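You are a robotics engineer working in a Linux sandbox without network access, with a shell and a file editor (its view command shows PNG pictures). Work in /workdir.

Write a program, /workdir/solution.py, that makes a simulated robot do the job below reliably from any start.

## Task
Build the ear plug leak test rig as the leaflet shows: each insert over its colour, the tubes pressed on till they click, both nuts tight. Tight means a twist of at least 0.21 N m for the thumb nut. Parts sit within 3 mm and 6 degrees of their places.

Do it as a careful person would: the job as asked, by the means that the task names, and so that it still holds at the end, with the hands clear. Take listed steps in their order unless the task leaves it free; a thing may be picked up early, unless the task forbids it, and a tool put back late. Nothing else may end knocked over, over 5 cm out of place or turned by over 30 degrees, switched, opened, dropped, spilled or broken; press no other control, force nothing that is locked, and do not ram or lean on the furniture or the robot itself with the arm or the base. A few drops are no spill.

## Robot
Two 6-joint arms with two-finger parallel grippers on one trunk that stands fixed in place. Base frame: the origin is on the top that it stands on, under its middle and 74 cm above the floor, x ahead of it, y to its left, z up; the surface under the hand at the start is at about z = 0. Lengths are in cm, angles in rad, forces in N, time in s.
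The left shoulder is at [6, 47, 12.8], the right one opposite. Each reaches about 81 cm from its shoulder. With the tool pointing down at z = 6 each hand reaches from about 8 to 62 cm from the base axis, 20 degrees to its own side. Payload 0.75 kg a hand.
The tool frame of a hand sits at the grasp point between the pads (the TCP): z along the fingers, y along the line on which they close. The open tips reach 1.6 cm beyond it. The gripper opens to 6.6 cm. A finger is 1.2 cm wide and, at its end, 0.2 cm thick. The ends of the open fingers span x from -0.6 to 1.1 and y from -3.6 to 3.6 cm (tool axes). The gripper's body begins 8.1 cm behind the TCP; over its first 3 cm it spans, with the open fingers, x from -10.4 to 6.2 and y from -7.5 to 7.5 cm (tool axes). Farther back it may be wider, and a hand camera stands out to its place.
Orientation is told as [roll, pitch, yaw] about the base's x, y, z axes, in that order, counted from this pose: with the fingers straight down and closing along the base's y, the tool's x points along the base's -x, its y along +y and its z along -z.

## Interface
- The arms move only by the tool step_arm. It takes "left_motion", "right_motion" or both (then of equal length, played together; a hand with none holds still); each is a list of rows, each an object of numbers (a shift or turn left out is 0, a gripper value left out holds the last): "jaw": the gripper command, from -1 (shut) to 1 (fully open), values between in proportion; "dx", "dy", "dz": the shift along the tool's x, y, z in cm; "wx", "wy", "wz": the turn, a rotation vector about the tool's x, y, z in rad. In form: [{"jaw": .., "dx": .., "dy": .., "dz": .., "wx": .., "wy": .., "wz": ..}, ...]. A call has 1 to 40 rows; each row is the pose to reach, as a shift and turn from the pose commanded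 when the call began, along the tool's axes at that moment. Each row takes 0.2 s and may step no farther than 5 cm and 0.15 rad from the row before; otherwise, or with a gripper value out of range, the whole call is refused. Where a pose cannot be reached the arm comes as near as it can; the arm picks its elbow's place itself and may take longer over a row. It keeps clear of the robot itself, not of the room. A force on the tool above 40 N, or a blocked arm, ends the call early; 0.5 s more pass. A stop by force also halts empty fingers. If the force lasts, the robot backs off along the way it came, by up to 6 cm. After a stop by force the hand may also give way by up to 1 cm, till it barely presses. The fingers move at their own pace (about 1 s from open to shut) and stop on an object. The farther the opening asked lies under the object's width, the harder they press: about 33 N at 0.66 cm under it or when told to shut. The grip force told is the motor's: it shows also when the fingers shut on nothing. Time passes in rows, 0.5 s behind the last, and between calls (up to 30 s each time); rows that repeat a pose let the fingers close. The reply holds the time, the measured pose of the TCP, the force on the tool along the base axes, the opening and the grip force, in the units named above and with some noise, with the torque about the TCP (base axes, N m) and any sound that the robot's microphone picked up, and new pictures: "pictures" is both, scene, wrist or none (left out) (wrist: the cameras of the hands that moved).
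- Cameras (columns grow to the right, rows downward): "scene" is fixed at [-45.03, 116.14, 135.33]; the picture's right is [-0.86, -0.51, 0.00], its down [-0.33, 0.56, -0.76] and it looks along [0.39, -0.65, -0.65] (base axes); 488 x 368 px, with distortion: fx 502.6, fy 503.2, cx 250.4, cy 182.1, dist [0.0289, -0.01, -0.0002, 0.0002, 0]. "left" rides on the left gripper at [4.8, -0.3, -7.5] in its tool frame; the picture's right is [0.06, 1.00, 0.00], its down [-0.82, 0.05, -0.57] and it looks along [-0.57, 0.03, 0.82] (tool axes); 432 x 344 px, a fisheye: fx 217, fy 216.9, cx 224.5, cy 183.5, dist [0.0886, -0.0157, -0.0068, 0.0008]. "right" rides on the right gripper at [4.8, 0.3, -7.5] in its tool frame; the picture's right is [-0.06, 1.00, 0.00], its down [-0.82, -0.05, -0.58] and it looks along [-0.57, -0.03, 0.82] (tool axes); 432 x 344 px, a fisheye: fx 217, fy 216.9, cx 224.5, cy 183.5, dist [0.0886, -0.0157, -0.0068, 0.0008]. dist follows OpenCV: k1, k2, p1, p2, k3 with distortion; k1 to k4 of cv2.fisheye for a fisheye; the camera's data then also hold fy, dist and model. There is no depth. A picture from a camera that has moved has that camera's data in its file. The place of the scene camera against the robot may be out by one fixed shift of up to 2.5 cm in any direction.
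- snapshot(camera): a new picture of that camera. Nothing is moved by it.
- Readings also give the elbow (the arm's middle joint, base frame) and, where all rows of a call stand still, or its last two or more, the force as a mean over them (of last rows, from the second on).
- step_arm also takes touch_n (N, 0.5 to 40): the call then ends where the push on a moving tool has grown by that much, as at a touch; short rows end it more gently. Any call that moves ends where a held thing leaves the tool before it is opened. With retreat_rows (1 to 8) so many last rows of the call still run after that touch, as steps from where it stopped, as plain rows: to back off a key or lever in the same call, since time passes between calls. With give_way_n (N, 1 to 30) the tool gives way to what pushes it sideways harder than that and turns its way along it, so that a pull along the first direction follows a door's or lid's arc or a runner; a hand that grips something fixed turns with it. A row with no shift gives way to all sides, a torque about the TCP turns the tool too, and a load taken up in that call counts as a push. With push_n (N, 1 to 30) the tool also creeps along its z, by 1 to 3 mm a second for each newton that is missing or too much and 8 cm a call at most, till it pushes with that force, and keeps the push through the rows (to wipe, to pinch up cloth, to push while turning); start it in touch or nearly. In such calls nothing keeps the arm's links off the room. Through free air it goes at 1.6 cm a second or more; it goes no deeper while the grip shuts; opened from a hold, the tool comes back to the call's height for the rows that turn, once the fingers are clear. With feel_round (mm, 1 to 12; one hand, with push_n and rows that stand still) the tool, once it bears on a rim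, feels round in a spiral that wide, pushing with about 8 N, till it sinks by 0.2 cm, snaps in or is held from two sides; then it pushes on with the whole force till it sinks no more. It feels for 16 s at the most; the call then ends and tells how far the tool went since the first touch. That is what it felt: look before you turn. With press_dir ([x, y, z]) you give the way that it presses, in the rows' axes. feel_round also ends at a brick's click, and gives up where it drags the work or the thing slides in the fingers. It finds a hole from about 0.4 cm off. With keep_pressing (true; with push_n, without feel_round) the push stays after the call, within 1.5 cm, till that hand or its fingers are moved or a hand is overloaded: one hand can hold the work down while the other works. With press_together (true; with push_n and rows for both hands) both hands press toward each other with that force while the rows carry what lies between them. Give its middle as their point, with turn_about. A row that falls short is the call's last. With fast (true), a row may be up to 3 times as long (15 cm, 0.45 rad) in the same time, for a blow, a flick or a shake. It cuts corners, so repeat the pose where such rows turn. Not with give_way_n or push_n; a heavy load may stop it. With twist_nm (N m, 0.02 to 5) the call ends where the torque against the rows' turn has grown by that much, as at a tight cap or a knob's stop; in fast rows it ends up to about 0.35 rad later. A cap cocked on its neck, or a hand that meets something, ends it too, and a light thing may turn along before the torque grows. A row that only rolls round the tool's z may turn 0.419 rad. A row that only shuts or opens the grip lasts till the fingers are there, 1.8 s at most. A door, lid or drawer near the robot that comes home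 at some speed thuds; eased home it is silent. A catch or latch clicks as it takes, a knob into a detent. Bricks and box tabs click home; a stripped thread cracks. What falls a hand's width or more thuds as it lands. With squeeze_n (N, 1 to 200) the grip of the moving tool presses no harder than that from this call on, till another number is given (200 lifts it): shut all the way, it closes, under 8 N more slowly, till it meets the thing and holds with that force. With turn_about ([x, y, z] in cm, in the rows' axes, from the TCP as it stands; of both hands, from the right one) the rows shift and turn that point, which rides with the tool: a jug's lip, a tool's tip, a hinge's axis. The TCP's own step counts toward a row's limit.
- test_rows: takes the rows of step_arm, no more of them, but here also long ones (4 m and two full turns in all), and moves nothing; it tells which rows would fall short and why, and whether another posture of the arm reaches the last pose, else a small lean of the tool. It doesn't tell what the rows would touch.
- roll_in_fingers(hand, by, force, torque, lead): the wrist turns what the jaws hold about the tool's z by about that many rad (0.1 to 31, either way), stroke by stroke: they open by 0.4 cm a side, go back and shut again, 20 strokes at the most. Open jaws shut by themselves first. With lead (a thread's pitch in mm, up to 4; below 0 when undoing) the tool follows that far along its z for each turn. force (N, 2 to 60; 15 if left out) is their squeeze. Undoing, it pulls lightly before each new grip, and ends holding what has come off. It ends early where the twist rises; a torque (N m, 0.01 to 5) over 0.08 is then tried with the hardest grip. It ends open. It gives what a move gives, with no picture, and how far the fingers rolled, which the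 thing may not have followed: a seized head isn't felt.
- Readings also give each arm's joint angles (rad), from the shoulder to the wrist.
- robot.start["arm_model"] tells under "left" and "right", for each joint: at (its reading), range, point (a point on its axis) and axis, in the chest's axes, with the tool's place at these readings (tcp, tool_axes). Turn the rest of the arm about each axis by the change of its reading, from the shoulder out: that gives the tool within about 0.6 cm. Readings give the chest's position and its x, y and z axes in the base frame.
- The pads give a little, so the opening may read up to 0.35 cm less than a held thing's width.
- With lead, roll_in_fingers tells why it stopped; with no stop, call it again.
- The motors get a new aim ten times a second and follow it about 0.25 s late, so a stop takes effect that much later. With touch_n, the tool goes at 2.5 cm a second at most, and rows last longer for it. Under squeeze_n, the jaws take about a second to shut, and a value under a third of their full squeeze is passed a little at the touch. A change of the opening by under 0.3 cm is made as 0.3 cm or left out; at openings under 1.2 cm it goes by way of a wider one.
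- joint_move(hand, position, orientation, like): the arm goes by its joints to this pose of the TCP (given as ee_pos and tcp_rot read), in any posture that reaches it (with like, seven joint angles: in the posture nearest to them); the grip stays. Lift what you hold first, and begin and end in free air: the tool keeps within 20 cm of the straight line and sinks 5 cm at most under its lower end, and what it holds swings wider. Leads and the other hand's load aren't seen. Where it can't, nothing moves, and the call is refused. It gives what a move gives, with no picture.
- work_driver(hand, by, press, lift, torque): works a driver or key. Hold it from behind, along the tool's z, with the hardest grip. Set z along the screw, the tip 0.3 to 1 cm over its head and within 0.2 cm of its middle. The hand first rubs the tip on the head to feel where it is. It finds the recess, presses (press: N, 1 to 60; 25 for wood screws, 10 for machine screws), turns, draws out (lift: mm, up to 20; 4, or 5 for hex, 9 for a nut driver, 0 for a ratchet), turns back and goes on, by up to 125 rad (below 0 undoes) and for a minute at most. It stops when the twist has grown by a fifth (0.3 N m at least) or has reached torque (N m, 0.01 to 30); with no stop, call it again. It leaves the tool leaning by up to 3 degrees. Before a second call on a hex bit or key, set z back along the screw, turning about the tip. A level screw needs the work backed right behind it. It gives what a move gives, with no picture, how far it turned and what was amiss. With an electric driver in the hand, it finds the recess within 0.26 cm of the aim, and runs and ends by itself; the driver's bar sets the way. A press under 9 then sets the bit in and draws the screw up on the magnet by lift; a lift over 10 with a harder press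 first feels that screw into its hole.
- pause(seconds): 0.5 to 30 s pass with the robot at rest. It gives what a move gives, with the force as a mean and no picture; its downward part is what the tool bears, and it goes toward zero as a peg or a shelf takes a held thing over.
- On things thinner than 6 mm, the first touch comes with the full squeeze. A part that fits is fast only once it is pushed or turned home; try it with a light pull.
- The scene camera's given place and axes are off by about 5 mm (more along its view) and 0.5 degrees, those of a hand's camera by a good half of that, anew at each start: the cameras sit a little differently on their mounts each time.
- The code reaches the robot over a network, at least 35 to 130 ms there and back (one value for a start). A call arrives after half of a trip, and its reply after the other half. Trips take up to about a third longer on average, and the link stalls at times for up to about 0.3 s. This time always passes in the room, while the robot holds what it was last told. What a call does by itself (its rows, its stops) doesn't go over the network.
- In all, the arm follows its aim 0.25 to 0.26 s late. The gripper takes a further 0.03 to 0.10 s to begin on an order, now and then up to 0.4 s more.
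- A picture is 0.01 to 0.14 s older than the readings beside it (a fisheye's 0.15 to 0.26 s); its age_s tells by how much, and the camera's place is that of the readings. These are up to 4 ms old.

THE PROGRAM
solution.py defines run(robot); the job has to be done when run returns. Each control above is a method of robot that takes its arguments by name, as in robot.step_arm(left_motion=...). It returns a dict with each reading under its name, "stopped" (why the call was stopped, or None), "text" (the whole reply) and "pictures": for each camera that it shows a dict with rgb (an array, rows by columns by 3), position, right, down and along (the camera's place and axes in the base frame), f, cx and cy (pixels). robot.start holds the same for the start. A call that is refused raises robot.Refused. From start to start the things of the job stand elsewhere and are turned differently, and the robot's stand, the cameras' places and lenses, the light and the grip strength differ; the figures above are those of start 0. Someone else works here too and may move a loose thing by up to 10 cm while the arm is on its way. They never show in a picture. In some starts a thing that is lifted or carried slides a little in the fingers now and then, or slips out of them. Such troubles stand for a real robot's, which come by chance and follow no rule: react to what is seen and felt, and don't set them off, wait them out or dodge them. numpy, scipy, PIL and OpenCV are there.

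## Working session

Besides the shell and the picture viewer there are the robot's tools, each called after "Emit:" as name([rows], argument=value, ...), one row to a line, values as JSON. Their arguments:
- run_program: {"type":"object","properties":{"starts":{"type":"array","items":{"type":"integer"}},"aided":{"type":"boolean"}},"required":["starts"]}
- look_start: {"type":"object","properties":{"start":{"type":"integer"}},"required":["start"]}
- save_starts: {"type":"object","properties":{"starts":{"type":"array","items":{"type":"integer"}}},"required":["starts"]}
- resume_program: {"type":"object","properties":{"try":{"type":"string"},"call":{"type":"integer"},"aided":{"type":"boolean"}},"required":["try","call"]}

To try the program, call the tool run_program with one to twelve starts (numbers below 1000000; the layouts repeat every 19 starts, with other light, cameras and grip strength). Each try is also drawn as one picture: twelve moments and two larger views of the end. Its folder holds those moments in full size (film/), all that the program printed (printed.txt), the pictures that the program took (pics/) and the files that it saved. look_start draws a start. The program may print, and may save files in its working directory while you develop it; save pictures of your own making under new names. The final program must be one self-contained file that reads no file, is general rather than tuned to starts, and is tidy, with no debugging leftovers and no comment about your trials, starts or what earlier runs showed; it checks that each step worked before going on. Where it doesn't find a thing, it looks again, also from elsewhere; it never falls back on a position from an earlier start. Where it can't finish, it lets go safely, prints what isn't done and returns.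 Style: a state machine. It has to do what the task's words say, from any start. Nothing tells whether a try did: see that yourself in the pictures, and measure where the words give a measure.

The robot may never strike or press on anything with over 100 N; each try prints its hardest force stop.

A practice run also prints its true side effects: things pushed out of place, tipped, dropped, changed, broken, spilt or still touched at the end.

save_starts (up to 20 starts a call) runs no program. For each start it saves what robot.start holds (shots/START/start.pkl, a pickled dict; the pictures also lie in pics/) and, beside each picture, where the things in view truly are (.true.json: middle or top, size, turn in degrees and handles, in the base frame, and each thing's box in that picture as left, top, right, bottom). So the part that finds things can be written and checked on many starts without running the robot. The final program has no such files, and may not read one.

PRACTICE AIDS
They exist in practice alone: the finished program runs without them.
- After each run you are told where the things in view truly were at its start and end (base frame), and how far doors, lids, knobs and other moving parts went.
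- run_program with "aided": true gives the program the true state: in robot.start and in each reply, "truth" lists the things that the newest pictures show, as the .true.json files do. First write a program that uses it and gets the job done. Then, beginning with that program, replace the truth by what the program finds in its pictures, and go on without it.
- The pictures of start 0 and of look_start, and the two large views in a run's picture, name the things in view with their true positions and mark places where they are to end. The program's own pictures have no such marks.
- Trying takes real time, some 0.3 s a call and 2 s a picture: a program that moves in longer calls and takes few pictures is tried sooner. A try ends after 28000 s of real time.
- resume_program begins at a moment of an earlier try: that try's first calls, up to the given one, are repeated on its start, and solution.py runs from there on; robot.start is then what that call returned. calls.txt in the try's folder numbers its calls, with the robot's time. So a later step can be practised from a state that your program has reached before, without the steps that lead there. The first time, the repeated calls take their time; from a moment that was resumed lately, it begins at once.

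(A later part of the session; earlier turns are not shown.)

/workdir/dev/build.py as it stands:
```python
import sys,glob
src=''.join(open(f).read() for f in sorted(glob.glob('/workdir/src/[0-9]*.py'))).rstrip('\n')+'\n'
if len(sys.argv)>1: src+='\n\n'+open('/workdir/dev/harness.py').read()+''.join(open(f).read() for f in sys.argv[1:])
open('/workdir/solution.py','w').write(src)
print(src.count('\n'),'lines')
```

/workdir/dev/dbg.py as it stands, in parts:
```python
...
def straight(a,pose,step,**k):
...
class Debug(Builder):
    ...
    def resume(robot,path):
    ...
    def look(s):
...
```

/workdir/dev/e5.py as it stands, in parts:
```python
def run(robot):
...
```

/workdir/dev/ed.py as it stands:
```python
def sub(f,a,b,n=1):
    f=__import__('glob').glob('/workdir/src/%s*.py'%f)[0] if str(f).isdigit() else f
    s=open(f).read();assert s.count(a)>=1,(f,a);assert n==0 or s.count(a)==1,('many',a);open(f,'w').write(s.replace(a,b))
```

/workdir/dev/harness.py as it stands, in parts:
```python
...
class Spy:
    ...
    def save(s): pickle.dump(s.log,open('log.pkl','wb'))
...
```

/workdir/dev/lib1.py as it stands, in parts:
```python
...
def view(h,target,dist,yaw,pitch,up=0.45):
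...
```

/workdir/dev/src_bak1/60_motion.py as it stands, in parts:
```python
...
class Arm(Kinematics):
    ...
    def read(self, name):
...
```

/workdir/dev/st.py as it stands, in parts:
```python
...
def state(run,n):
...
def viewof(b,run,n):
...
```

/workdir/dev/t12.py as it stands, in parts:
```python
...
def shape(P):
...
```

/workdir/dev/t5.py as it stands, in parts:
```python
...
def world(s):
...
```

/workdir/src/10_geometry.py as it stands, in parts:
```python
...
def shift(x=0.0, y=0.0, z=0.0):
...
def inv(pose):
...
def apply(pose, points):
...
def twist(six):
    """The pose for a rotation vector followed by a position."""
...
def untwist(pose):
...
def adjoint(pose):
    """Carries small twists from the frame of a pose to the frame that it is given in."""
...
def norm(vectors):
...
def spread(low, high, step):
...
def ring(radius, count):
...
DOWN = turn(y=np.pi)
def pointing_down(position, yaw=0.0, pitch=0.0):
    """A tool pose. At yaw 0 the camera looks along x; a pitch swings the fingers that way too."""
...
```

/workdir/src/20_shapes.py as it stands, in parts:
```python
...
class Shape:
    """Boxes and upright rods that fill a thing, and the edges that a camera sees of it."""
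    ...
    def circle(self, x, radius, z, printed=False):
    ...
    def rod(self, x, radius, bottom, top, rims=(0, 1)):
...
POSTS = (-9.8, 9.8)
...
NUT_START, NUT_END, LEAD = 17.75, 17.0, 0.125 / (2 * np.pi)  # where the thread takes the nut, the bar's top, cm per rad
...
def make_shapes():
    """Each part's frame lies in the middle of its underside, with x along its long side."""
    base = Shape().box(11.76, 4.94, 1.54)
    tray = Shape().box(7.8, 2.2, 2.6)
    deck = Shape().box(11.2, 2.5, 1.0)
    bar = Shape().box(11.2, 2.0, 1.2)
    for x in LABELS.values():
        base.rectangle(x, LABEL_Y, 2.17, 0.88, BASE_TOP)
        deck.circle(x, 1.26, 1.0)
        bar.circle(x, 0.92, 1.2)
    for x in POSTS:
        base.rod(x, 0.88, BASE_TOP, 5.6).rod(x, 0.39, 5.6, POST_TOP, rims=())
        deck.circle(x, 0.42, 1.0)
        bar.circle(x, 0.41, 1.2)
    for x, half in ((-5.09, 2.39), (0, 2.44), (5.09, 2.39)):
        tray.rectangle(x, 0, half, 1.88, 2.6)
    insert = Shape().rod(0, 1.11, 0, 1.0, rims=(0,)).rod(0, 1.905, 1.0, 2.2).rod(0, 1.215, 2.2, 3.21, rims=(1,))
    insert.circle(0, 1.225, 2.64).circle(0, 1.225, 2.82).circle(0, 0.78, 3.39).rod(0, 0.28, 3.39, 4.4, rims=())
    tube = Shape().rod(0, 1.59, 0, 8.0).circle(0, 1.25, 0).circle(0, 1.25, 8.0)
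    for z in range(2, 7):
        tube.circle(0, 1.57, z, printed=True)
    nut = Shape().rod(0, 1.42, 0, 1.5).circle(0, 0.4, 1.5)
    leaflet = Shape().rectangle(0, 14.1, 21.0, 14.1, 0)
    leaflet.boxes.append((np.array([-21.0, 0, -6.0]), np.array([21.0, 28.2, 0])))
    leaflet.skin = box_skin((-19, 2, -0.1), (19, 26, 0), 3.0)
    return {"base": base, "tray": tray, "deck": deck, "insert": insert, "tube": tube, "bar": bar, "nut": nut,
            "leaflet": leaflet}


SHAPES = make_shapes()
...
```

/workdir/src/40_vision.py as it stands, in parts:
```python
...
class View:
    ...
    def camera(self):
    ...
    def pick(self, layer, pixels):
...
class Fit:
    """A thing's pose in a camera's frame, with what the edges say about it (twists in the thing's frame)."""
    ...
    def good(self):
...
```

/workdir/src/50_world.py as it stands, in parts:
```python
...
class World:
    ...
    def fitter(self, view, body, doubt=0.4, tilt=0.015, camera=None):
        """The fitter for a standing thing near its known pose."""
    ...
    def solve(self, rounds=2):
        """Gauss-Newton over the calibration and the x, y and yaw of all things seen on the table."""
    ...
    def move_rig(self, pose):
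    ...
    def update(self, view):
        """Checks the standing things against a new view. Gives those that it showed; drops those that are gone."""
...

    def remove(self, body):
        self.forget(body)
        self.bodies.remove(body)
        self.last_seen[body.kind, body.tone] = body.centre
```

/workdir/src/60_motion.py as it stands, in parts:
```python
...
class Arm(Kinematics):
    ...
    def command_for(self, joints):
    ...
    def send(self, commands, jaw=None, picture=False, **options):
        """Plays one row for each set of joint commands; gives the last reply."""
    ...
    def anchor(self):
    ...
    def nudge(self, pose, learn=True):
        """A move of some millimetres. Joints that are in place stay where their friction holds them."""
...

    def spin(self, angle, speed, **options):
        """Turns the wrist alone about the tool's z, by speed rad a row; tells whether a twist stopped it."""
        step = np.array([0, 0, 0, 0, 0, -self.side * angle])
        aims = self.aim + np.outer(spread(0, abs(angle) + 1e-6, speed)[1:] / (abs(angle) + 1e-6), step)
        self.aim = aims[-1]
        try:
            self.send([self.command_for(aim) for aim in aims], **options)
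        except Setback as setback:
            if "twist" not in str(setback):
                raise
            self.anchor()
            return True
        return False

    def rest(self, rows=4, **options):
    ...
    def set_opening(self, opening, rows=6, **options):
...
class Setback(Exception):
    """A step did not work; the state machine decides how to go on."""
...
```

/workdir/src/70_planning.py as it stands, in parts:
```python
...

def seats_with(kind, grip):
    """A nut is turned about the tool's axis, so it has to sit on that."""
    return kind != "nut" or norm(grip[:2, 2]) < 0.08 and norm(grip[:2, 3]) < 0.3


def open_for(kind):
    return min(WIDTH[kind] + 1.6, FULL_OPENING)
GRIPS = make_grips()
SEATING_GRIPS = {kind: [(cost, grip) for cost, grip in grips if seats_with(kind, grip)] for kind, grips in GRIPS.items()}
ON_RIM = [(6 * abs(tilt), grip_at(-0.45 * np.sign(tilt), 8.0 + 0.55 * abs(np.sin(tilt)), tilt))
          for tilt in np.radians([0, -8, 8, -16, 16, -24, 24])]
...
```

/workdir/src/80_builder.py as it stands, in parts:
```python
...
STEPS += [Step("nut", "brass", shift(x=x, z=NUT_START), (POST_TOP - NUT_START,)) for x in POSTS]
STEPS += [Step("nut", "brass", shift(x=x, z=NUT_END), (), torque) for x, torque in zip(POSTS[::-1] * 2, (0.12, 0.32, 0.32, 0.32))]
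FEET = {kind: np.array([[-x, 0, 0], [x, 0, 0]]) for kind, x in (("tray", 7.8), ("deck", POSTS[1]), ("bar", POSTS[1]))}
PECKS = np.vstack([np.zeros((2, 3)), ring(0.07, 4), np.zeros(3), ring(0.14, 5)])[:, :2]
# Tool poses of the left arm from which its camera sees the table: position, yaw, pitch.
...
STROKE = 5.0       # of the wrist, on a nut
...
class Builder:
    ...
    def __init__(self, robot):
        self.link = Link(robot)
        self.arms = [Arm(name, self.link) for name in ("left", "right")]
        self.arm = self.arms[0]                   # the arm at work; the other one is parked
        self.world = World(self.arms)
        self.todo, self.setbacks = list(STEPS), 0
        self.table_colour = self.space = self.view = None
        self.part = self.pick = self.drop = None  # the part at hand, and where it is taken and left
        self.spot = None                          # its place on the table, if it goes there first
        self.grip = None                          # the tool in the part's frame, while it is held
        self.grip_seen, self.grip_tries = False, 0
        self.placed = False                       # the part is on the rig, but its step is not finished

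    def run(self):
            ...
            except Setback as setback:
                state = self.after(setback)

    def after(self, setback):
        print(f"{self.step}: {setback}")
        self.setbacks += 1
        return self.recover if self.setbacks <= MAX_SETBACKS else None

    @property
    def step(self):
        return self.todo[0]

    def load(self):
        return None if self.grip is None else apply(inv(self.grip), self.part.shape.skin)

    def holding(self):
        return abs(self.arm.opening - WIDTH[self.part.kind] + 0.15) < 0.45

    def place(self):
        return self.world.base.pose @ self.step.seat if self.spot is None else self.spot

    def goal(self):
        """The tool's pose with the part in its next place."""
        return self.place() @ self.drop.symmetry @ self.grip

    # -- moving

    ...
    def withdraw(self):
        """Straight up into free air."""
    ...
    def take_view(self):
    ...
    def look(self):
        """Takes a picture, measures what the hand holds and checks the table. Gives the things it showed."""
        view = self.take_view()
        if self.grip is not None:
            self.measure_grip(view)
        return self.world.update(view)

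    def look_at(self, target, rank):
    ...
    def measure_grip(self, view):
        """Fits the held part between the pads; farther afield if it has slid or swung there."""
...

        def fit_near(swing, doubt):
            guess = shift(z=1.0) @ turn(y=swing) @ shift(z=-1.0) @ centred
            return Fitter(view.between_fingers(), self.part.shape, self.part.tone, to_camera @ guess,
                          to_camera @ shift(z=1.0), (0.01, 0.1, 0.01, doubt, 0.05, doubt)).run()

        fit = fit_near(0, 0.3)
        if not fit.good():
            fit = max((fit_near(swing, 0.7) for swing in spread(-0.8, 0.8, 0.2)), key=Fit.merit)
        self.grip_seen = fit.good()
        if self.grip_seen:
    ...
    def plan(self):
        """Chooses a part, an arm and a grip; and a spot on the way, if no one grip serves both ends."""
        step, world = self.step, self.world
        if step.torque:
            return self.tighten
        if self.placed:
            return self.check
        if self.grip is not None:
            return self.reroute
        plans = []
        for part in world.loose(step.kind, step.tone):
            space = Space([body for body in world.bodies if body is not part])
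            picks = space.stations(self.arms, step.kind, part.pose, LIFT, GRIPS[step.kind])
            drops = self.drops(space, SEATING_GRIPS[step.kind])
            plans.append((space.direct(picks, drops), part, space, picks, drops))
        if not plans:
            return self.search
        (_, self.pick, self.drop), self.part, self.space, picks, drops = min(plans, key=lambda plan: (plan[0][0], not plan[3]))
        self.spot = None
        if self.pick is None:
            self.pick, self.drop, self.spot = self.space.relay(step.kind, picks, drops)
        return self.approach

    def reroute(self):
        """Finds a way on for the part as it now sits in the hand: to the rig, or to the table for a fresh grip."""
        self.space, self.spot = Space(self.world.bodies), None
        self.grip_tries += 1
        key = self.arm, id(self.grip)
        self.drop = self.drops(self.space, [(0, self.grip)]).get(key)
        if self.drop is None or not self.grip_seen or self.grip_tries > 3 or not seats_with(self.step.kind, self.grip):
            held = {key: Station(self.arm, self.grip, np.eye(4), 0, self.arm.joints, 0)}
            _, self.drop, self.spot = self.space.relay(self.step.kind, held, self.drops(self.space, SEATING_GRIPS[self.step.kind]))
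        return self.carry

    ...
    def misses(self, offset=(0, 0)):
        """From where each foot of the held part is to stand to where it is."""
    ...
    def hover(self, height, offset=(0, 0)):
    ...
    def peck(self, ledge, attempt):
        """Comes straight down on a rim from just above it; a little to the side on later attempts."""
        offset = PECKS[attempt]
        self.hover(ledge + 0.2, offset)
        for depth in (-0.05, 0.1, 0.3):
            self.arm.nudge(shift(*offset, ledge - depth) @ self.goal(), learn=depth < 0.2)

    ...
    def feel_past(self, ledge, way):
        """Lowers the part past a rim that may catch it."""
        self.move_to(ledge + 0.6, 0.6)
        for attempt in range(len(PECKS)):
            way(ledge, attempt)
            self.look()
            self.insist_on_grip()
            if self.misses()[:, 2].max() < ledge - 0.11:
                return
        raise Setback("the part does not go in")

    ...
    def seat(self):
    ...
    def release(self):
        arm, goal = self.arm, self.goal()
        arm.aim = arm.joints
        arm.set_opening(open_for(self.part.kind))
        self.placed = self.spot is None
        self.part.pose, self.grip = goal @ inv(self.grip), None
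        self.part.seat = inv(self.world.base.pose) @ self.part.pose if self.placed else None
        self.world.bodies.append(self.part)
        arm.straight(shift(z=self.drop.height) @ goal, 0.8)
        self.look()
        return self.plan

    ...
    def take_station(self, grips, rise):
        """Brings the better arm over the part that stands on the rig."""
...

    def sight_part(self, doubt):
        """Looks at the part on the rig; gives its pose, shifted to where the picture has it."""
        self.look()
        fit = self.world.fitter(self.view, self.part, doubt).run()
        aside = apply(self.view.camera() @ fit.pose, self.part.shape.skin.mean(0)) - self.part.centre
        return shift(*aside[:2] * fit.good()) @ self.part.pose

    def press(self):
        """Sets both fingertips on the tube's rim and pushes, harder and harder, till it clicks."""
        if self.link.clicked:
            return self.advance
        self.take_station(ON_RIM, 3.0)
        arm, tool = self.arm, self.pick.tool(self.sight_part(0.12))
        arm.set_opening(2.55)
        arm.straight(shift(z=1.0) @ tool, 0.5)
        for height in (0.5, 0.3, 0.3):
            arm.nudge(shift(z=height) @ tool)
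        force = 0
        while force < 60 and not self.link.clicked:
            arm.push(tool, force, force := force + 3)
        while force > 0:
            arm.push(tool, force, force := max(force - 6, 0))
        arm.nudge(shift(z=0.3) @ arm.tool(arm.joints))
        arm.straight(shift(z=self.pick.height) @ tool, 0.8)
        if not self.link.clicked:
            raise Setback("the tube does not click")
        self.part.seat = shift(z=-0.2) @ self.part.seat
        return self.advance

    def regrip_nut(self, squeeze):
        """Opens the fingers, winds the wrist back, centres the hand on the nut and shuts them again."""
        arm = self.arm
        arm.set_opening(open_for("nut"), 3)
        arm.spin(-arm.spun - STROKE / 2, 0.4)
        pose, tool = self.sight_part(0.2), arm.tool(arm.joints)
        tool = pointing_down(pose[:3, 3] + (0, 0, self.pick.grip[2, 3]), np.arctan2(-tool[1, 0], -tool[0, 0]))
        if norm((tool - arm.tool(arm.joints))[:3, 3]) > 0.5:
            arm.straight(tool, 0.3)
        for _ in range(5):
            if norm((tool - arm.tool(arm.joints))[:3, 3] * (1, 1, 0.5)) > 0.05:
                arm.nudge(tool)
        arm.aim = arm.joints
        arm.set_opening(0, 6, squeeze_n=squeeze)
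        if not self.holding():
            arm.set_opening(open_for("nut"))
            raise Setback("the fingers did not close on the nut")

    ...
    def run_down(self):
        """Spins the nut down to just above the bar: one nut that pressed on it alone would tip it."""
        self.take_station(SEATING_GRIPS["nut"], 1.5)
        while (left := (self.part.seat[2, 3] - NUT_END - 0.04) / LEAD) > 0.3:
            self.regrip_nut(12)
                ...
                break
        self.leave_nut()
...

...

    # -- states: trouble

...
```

View /workdir/dev/m.png

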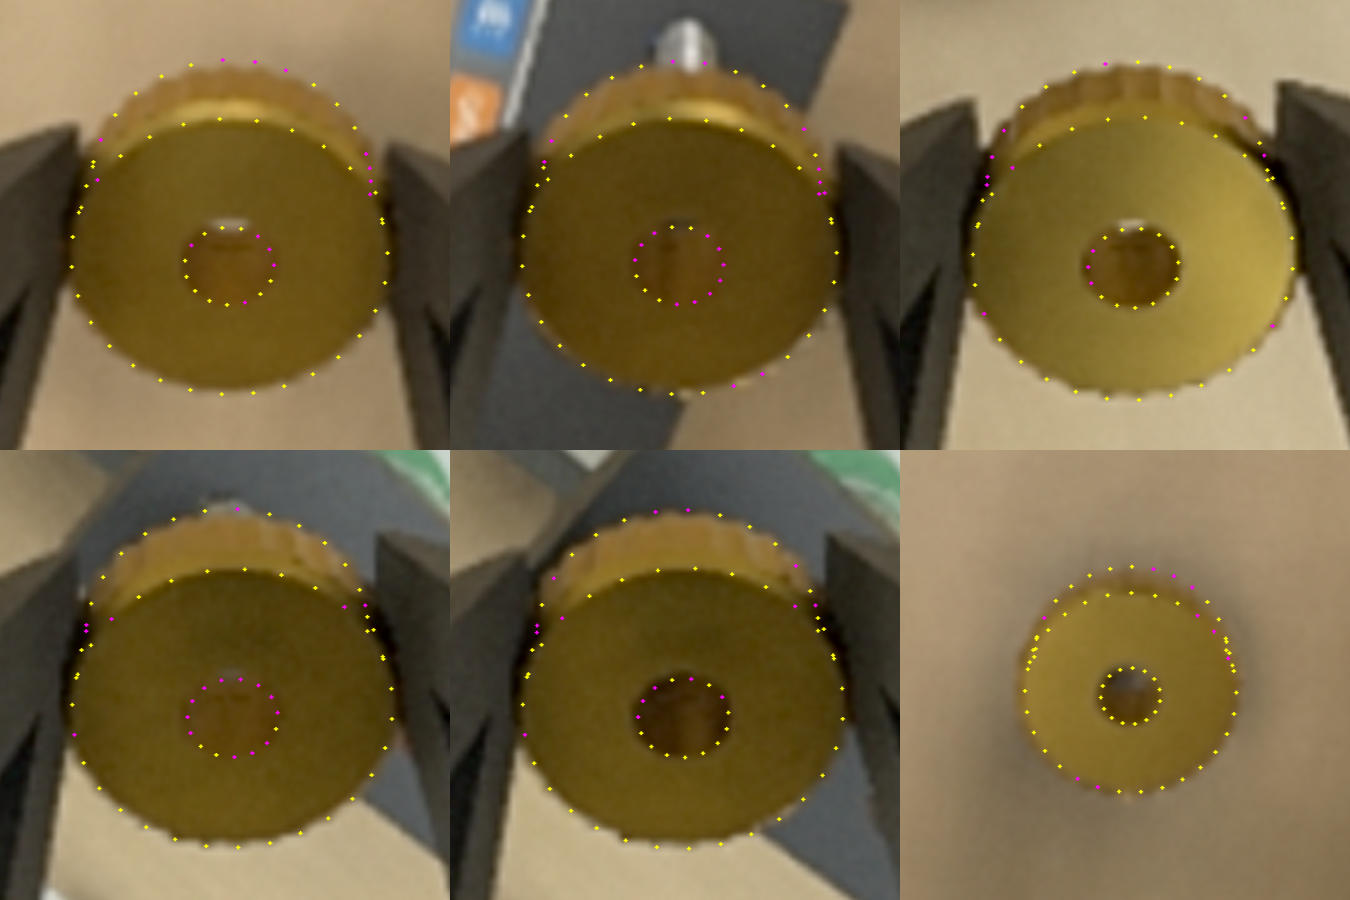

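```bash
cd /workdir && python - <<'EOF'
exec(open('/workdir/dev/ed.py').read())
sub(20,'''nut = Shape().rod(0, 1.42, 0, 1.5).circle(0, 0.4, 1.5)''','''nut = Shape().rod(0, 1.41, 0.2, 1.5, rims=(1,)).rod(0, 1.47, 0.4, 1.2, rims=(0,)).circle(0, 0.44, 1.5)''')
sub(80,'''                          to_camera @ shift(z=1.0), (0.01, 0.1, 0.01, doubt, 0.05, doubt)).run()

        fit = fit_near(0, 0.3)
        if not fit.good():
            fit = max((fit_near(swing, 0.7) for swing in spread(-0.8, 0.8, 0.2)), key=Fit.merit)
''','''                          to_camera @ shift(z=1.0), (0.01, slack, 0.01, doubt, 0.05, doubt)).run()

        fit = fit_near(0, 0.01 if self.part.kind == "nut" else 0.1, 0.3)
        if not fit.good():
            fit = max((fit_near(swing, 0.1, 0.7) for swing in spread(-0.8, 0.8, 0.2)), key=Fit.merit)
''')
sub(80,'def fit_near(swing, doubt):','def fit_near(swing, slack, doubt):')
EOF
cat > dev/t8.py <<'EOF'
exec(open('/workdir/dev/st.py').read())
for R,sn,ns,x in (('040_start19',448,(446,448,456),-9.8),('040_start19',566,(564,566,574,581,587,603,627),9.8),('040_start19',676,(674,676,682,689,727,733),9.8)):
    b=state(R,sn);W=b.world;b.part.shape=SHAPES['nut'];G=inv(b.grip);G[:3,:3]=DOWN[:3,:3];b.grip=inv(G)
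    for n in ns:
        v=viewof(b,R,n);C=v.camera();top=apply(W.base.pose,np.array([x,0,19.]))
        b.measure_grip(v);nut=apply(C@v.loads[0][1],np.zeros(3))
        f=W.fitter(v,W.base,0.4,0.015).run();p=apply(C@f.pose,np.array([x,0,19.]))
        q=C[:3,3]+(p-C[:3,3])*(nut[2]-C[2,3])/(p[2]-C[2,3])
        print(n,b.grip_seen,'nut in tool',(inv(b.grip)[:3,3]*10).round(1),'%.1f'%np.degrees(b.grip[0,2]),'nut-post',((nut-p)*10).round(1),'on ray',((nut-q)*10).round(1)[:2])
EOF
python dev/t8.py; python dev/t7.py | cut -c1-100
```

```text
446 True nut in tool [-0.   0.2 20.8] -0.0 nut-post [-49.7   0.5  24.5] on ray [-35.5  -8.1]
448 True nut in tool [ 0.   0.2 21.1] 0.2 nut-post [ 1.4  1.5 25. ] on ray [ 5.6 -7.3]
456 True nut in tool [ 0.   0.2 21. ] 0.5 nut-post [ 0.7  0.5 -4.3] on ray [-0.2  2.5]
564 True nut in tool [-2.5 -0.2 17.6] 0.0 nut-post [ 2.2  0.7 29. ] on ray [ 8.2 10.2]
566 True nut in tool [-2.5 -0.3 17.7] 0.0 nut-post [-0.9 -3.7 22.4] on ray [4.3 4.2]
574 True nut in tool [-2.5 -0.2 17.8] -0.0 nut-post [ 0.2 -2.  -1.3] on ray [-0.2 -2.5]
581 True nut in tool [-2.5 -0.3 17.8] -0.1 nut-post [ 0.6 -2.1 -1.5] on ray [ 0.2 -2.7]
587 True nut in tool [-2.6 -0.2 17.8] -0.2 nut-post [ 0.7 -2.4 -0.7] on ray [ 0.5 -2.8]
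603 True nut in tool [-2.5 -0.3 17.8] -0.4 nut-post [-1.  -2.4 -1.2] on ray [-1.3 -2.9]
627 True nut in tool [-2.5 -0.3 17.7] -0.9 nut-post [-0.9 -1.   0. ] on ray [-0.9 -1. ]
674 True nut in tool [-0.6 -0.5 20.4] -0.1 nut-post [ 1.7  0.  20.4] on ray [6.  6.8]
676 True nut in tool [-0.6 -0.5 20.4] -0.1 nut-post [-1.4 -1.8 25.8] on ray [4.  6.3]
682 True nut in tool [-0.6 -0.6 20.5] -0.1 nut-post [-0.2 -1.6 -0.7] on ray [-0.4 -1.9]
689 True nut in tool [-0.7 -0.6 20.5] -0.2 nut-post [-0.1 -1.5 -1.6] on ray [-0.5 -2.1]
727 True nut in tool [-0.6 -0.5 20.4] -0.4 nut-post [ 1.3 -1.1 -1.1] on ray [ 1.  -1.6]
733 True nut in tool [-0.7 -0.6 20.4] -0.5 nut-post [ 0.7  0.7 -3.9] on ray [-0.3 -0.8]
464 17.75 89 0.83 66 0.74 True nut in rig [-9.87  0.01 17.9 ] world z 17.84
472 17.65 84 0.75 65 0.82 True nut in rig [-9.86  0.02 17.72] world z 17.70
482 17.55 71 0.77 66 0.77 True nut in rig [-9.88  0.07 17.59] world z 17.54
489 17.45 83 0.76 56 0.88 True nut in rig [-9.87  0.03 17.52] world z 17.48
497 17.35 73 0.73 55 0.82 True nut in rig [-9.84  0.03 17.45] world z 17.40
503 17.25 85 0.80 55 0.78 True nut in rig [-9.89  0.03 17.27] world z 17.26
513 17.15 74 0.77 51 0.69 True nut in rig [-9.86  0.08 17.24] world z 17.19
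519 17.05 83 0.75 56 0.84 True nut in rig [-9.88  0.03 17.12] world z 17.11
742 17.75 288 0.92 65 0.74 True nut in rig [ 9.78  0.08 17.86] world z 18.00
753 17.65 273 0.93 65 0.83 True nut in rig [ 9.81  0.04 17.68] world z 17.74
761 17.55 272 0.88 65 0.86 True nut in rig [ 9.8  -0.01 17.54] world z 17.62
767 17.45 265 0.88 65 0.86 True nut in rig [ 9.8   0.   17.46] world z 17.56
773 17.35 265 0.90 54 0.81 True nut in rig [ 9.82  0.04 17.4 ] world z 17.47
779 17.25 272 0.89 50 0.82 True nut in rig [ 9.81  0.05 17.32] world z 17.41
785 17.15 272 0.90 54 0.80 True nut in rig [ 9.8   0.04 17.18] world z 17.25
791 17.05 265 0.89 55 0.78 True nut in rig [ 9.81  0.02 17.07] world z 17.15
```

```bash
cd /workdir && python - <<'EOF'
exec(open('/workdir/dev/ed.py').read())
sub(50,'''    def remove(self, body):''','''    def base_as_seen(self, view):
        """The base's pose as the newest view has it: the calibration leaves a millimetre or so in each posture."""
        fit, to_camera = self.base.sightings[-1][-1], inv(view.camera())
        miss = untwist(inv(fit.pose) @ to_camera @ self.base.pose) - fit.target
        scatter = adjoint(inv(fit.pose)) * ([0.004] * 3 + [0.15] * 3)
        gain = scatter @ scatter.T @ fit.information
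        return self.base.pose @ twist(-np.linalg.solve(np.eye(6) + gain, gain @ miss))

    def remove(self, body):''')
sub(80,'''        return self.world.base.pose @ self.step.seat if self.spot is None else self.spot
''','''        return shift(*self.aside) @ self.world.base.pose @ self.step.seat if self.spot is None else self.spot
''')
sub(80,'''        self.grip_seen, self.grip_tries = False, 0
''','''        self.grip_seen, self.grip_tries = False, 0
        self.aside = np.zeros(2)                  # from the seat as reckoned to the seat as last seen
''')
sub(80,'''        view = self.take_view()
        if self.grip is not None:
            self.measure_grip(view)
        return self.world.update(view)
''','''        view, world = self.take_view(), self.world
        if self.grip is not None:
            self.measure_grip(view)
        shown = world.update(view)
        if world.base in shown:
            self.aside = ((world.base_as_seen(view) - world.base.pose) @ self.step.seat)[:2, 3]
        return shown
''')
sub(80,'''        self.part.seat = inv(self.world.base.pose) @ self.part.pose if self.placed else None
''','''        self.part.seat = self.step.seat @ self.drop.symmetry if self.placed else None
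''')
sub(80,'''        offset = PECKS[attempt]
        self.hover(ledge + 0.2, offset)
        for depth in (-0.05, 0.1, 0.3):
''','''        offset = PECKS[attempt]
        self.hover(ledge + 0.2, offset)
        for depth in (-0.05, 0.1, 0.3, 0.45)[:3 if self.part.kind in FEET else 4]:
''')
sub(80,'''            if self.misses()[:, 2].max() < ledge - 0.11:''','''            if self.misses()[:, 2].max() < ledge - (0.11 if self.part.kind in FEET else 0.22):''')
sub(80,'''PECKS = np.vstack([np.zeros((2, 3)), ring(0.07, 4), np.zeros(3), ring(0.14, 5)])[:, :2]''','''PECKS = np.vstack([np.zeros((2, 3)), ring(0.09, 5), np.zeros(3), ring(0.19, 8)])[:, :2]''')
# any grip seats a nut
sub(70,'''def seats_with(kind, grip):
    """A nut is turned about the tool's axis, so it has to sit on that."""
    return kind != "nut" or norm(grip[:2, 2]) < 0.08 and norm(grip[:2, 3]) < 0.3


''','')
sub(70,'''SEATING_GRIPS = {kind: [(cost, grip) for cost, grip in grips if seats_with(kind, grip)] for kind, grips in GRIPS.items()}
''','''ON_NUT = GRIPS["nut"][:1]
''')
sub(80,'''SEATING_GRIPS["nut"]''','ON_NUT')
sub(80,'''SEATING_GRIPS''','GRIPS',n=0)
sub(80,''' or self.grip_tries > 3 or not seats_with(self.step.kind, self.grip):''',''' or self.grip_tries > 3:''')
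sub(60,'''    def spin(self, angle, speed, **options):
        """Turns the wrist alone about the tool's z, by speed rad a row; tells whether a twist stopped it."""
        step = np.array([0, 0, 0, 0, 0, -self.side * angle])
        aims = self.aim + np.outer(spread(0, abs(angle) + 1e-6, speed)[1:] / (abs(angle) + 1e-6), step)
        self.aim = aims[-1]
        try:
            self.send([self.command_for(aim) for aim in aims], **options)
        except Setback as setback:
            if "twist" not in str(setback):
                raise
            self.anchor()
            return True
        return False
''','''    @property
    def torque(self):
        """The torque against a turn about the tool's z."""
        return -self.tool(self.joints)[:3, 2] @ self.link.readings[self.name + "_torque"]

    def spin(self, angle, speed):
        """Turns the wrist alone about the tool's z, by speed rad a row."""
        aims = np.linspace(self.aim, self.aim + (0, 0, 0, 0, 0, -self.side * angle), int(abs(angle) / speed) + 2)[1:]
        self.aim = aims[-1]
        self.send([self.command_for(aim) for aim in aims])
''')
s=open('src/80_builder.py').read()
a=s.index('    def sight_part(self');b=s.index('    def press(self)')
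s=s[:a]+'''    def fit_part(self, doubt, tilt=0.015):
        """The pose of the part on the rig as the newest picture has it, or None."""
        fit = self.world.fitter(self.view, self.part, doubt, tilt).run()
        return self.view.camera() @ fit.pose if fit.good() else None

    def sight_part(self, doubt):
        """Looks at the part on the rig; gives the way from its middle as reckoned to its middle as seen."""
        self.look()
        pose = self.fit_part(doubt)
        return np.zeros(3) if pose is None else apply(pose, self.part.shape.skin.mean(0)) - self.part.centre

'''+s[b:]
s=s.replace('''arm, tool = self.arm, self.pick.tool(self.sight_part(0.12))''','''arm, tool = self.arm, shift(*self.sight_part(0.12)[:2]) @ self.pick.tool(self.part.pose)''')
a=s.index('    def regrip_nut(self');b=s.index('    # -- states: trouble')
s=s[:a]+'''    def sink_nut(self, way):
        self.part.seat = shift(z=-way) @ self.part.seat
        self.world.move_rig(self.world.base.pose)

    def regrip_nut(self, squeeze):
        """Opens the fingers, winds the wrist back, centres the hand on the nut and shuts them again."""
        arm = self.arm
        arm.set_opening(open_for("nut"), 3, squeeze_n=200)
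        arm.spin(-arm.spun - STROKE / 2, 0.4)
        aside = self.sight_part(0.3)
        if aside[2] > 0.3:
            self.sink_nut(0.1 - aside[2])
        middle, tool = self.part.pose[:3, 3] + (*aside[:2], self.pick.grip[2, 3]), arm.tool(arm.joints)
        tool = pointing_down(middle, np.arctan2(-tool[1, 0], -tool[0, 0]))
        if norm(middle - arm.tool(arm.joints)[:3, 3]) > 0.5:
            arm.straight(tool, 0.3)
        for _ in range(5):
            if norm((middle - arm.tool(arm.joints)[:3, 3]) * (1, 1, 0.5)) > 0.05:
                arm.nudge(tool)
        arm.aim = arm.joints
        arm.set_opening(0, 6, squeeze_n=squeeze)
        if not self.holding():
            self.leave_nut()
            raise Setback("the fingers did not close on the nut")

    def turn_nut(self, angle, speed):
        self.arm.spin(angle, speed)
        self.sink_nut(LEAD * angle)

    def leave_nut(self):
        self.arm.set_opening(open_for("nut"), squeeze_n=200)
        self.withdraw()

    def run_down(self):
        """Spins the nut down to just above the bar: one nut that pressed on it alone would tip it."""
        self.take_station(ON_NUT, 1.5)
        for _ in range(16):
            left = (self.part.seat[2, 3] - NUT_END - 0.04) / LEAD
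            if left < 1:
                self.leave_nut()
                return self.advance
            self.regrip_nut(12)
            self.turn_nut(min(left, STROKE), 0.3)
        self.leave_nut()
        raise Setback("the nut does not go down its thread")

    def tighten(self):
        """Turns the nut on in small steps till two readings in a row show the torque."""
        seated = [body for body in self.world.bodies if body.kind == "nut" and body.seat is not None]
        self.part = min(seated, key=lambda body: norm((body.seat - self.step.seat)[:3, 3]))
        self.take_station(ON_NUT, 1.5)
        for _ in range(3):
            self.regrip_nut(200)
            torques = [0, 0]
            while self.arm.spun < STROKE / 2:
                self.turn_nut(0.2 if torques[-1] < 0.13 else 0.05, 0.06)
                torques.append(self.arm.torque)
                if min(torques[-2:]) > self.step.torque:
                    self.arm.spin(-0.15, 0.06)
                    self.leave_nut()
                    return self.advance
        self.leave_nut()
        raise Setback("the nut does not get tight")

'''+s[b:]
open('src/80_builder.py','w').write(s)
sub(80,'''zip(POSTS[::-1] * 2, (0.12, 0.32, 0.32, 0.32))]''','''zip(POSTS[::-1] * 2, (0.15, 0.35, 0.35))]''')
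EOF
cat > dev/e5.py <<'EOF'
def run(robot):
    b,st=Debug.resume(robot,'/workdir/runs/041_start19/state882.pkl');a=b.arm;j0=a.spun
    try:
        for k in range(40):
            a.spin(0.08,0.06);print('%.2f:%.2f'%(a.spun-j0,a.torque),end=' ')
            if k%8==7: b.look()
        b.leave_nut();b.look()
    except Exception: print(traceback.format_exc()[-900:])
    b.spy.save()
EOF
python dev/build.py dev/dbg.py dev/e5.py
```

```text
1875 lines
```

Emit:
resume_program(try="041_start19", call=882)

```text
start 19: the program ran to its end; ended at 1904 s after 16 calls; force stops 0; side effects: leak nut0 is still touched; picture: runs/042_start19/film.png
truly, at the start (base frame, cm): leak rig base middle [32.3, -1.0, 9.5], turned -80.0 degrees; drip tray middle [17.8, 3.5, 1.3], turned -78.0 degrees; deck plate middle [35.0, 16.0, 0.5], turned 0.0 degrees; canal insert middle [6.1, -7.5, 2.2], turned -169.0 degrees; canal insert middle [27.0, -17.4, 2.2], turned -14.0 degrees; canal insert middle [36.4, 26.8, 2.2], turned -58.0 degrees; clamp bar middle [41.6, -35.2, 0.6], turned 74.0 degrees; water tube middle [45.5, 7.4, 1.5], turned 37.0 degrees; water tube middle [45.1, -2.0, 1.5], turned -97.0 degrees; water tube middle [17.5, -37.2, 1.5], turned 165.0 degrees; thumb nut middle [29.2, 24.5, 0.8], turned 117.0 degrees; thumb nut middle [12.8, 17.3, 0.8], turned -146.0 degrees; teal swim shirt middle [33.3, 62.0, 3.0], its own corners (two of the hem, then the upper outer ends) [[25.6, 64.1, 0.2], [32.2, 59.1, 0.5], [32.1, 53.4, 0.1], [27.8, 70.9, 0.1]], the middle of its top edge [43.2, 59.5, 0.9], 18% lying open
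truly, at the end (base frame, cm): leak rig base middle [32.4, -0.5, 9.5], turned -80.0 degrees; drip tray middle [32.4, -0.6, 2.9], turned -80.0 degrees; deck plate middle [32.4, -0.5, 6.1], turned 100.0 degrees; canal insert middle [31.4, 4.6, 7.8], turned 162.0 degrees; canal insert middle [32.4, -0.5, 7.8], turned -2.0 degrees; canal insert middle [33.3, -5.6, 7.8], turned -98.0 degrees; clamp bar middle [32.4, -0.5, 16.4], turned 100.0 degrees; water tube middle [32.4, -0.4, 11.8], turned -65.0 degrees; water tube middle [33.3, -5.6, 11.8], turned -168.0 degrees; water tube middle [31.4, 4.6, 11.8], turned -139.0 degrees; thumb nut middle [34.2, -10.1, 17.7], turned 28.0 degrees; thumb nut middle [30.7, 9.2, 17.7], turned 118.0 degrees; leak rig leaflet middle [60.4, -4.0, 13.3], turned -90.0 degrees; teal swim shirt middle [33.3, 62.0, 3.0], its own corners (two of the hem, then the upper outer ends) [[25.6, 64.1, 0.2], [32.2, 59.1, 0.5], [32.1, 53.4, 0.1], [27.8, 70.9, 0.1]], the middle of its top edge [43.2, 59.5, 0.9], 18% lying open
0.07:0.10 0.14:0.16 0.22:0.25 0.29:0.32 0.37:0.36 0.45:0.36 0.55:0.13 0.62:0.18    #891 look bl base d 0.1 -5.8 -1.4
0.70:0.18 0.78:0.25 0.85:0.30 0.95:0.18 1.02:0.26 1.09:0.27    #898 step_arm stopped in row 2 (right hand): the held thing left the tool; the commanded pose is now the measured one stopped in row 2 (right hand): the held thing left the tool; the commanded pose is now the measured one
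Traceback (most recent call last):
  File "solution.py", line 1871, in run
    a.spin(0.08,0.06);print('%.2f:%.2f'%(a.spun-j0,a.torque),end=' ')
    ~~~~~~^^^^^^^^^^^
  File "solution.py", line 991, in spin
    self.send([self.command_for(aim) for aim in aims])
    ~~~~~~~~~^^^^^^^^^^^^^^^^^^^^^^^^^^^^^^^^^^^^^^^^^
  File "solution.py", line 885, in send
    self.heed(reply)
    ~~~~~~~~~^^^^^^^
  File "solution.py", line 891, in heed
    raise Setback(f"the arm has stopped ({reply['stopped'] or 'out of reach'})")
<run_path>.Setback: the arm has stopped (stopped in row 2 (right hand): the held thing left the tool; the commanded pose is now the measured one)
```

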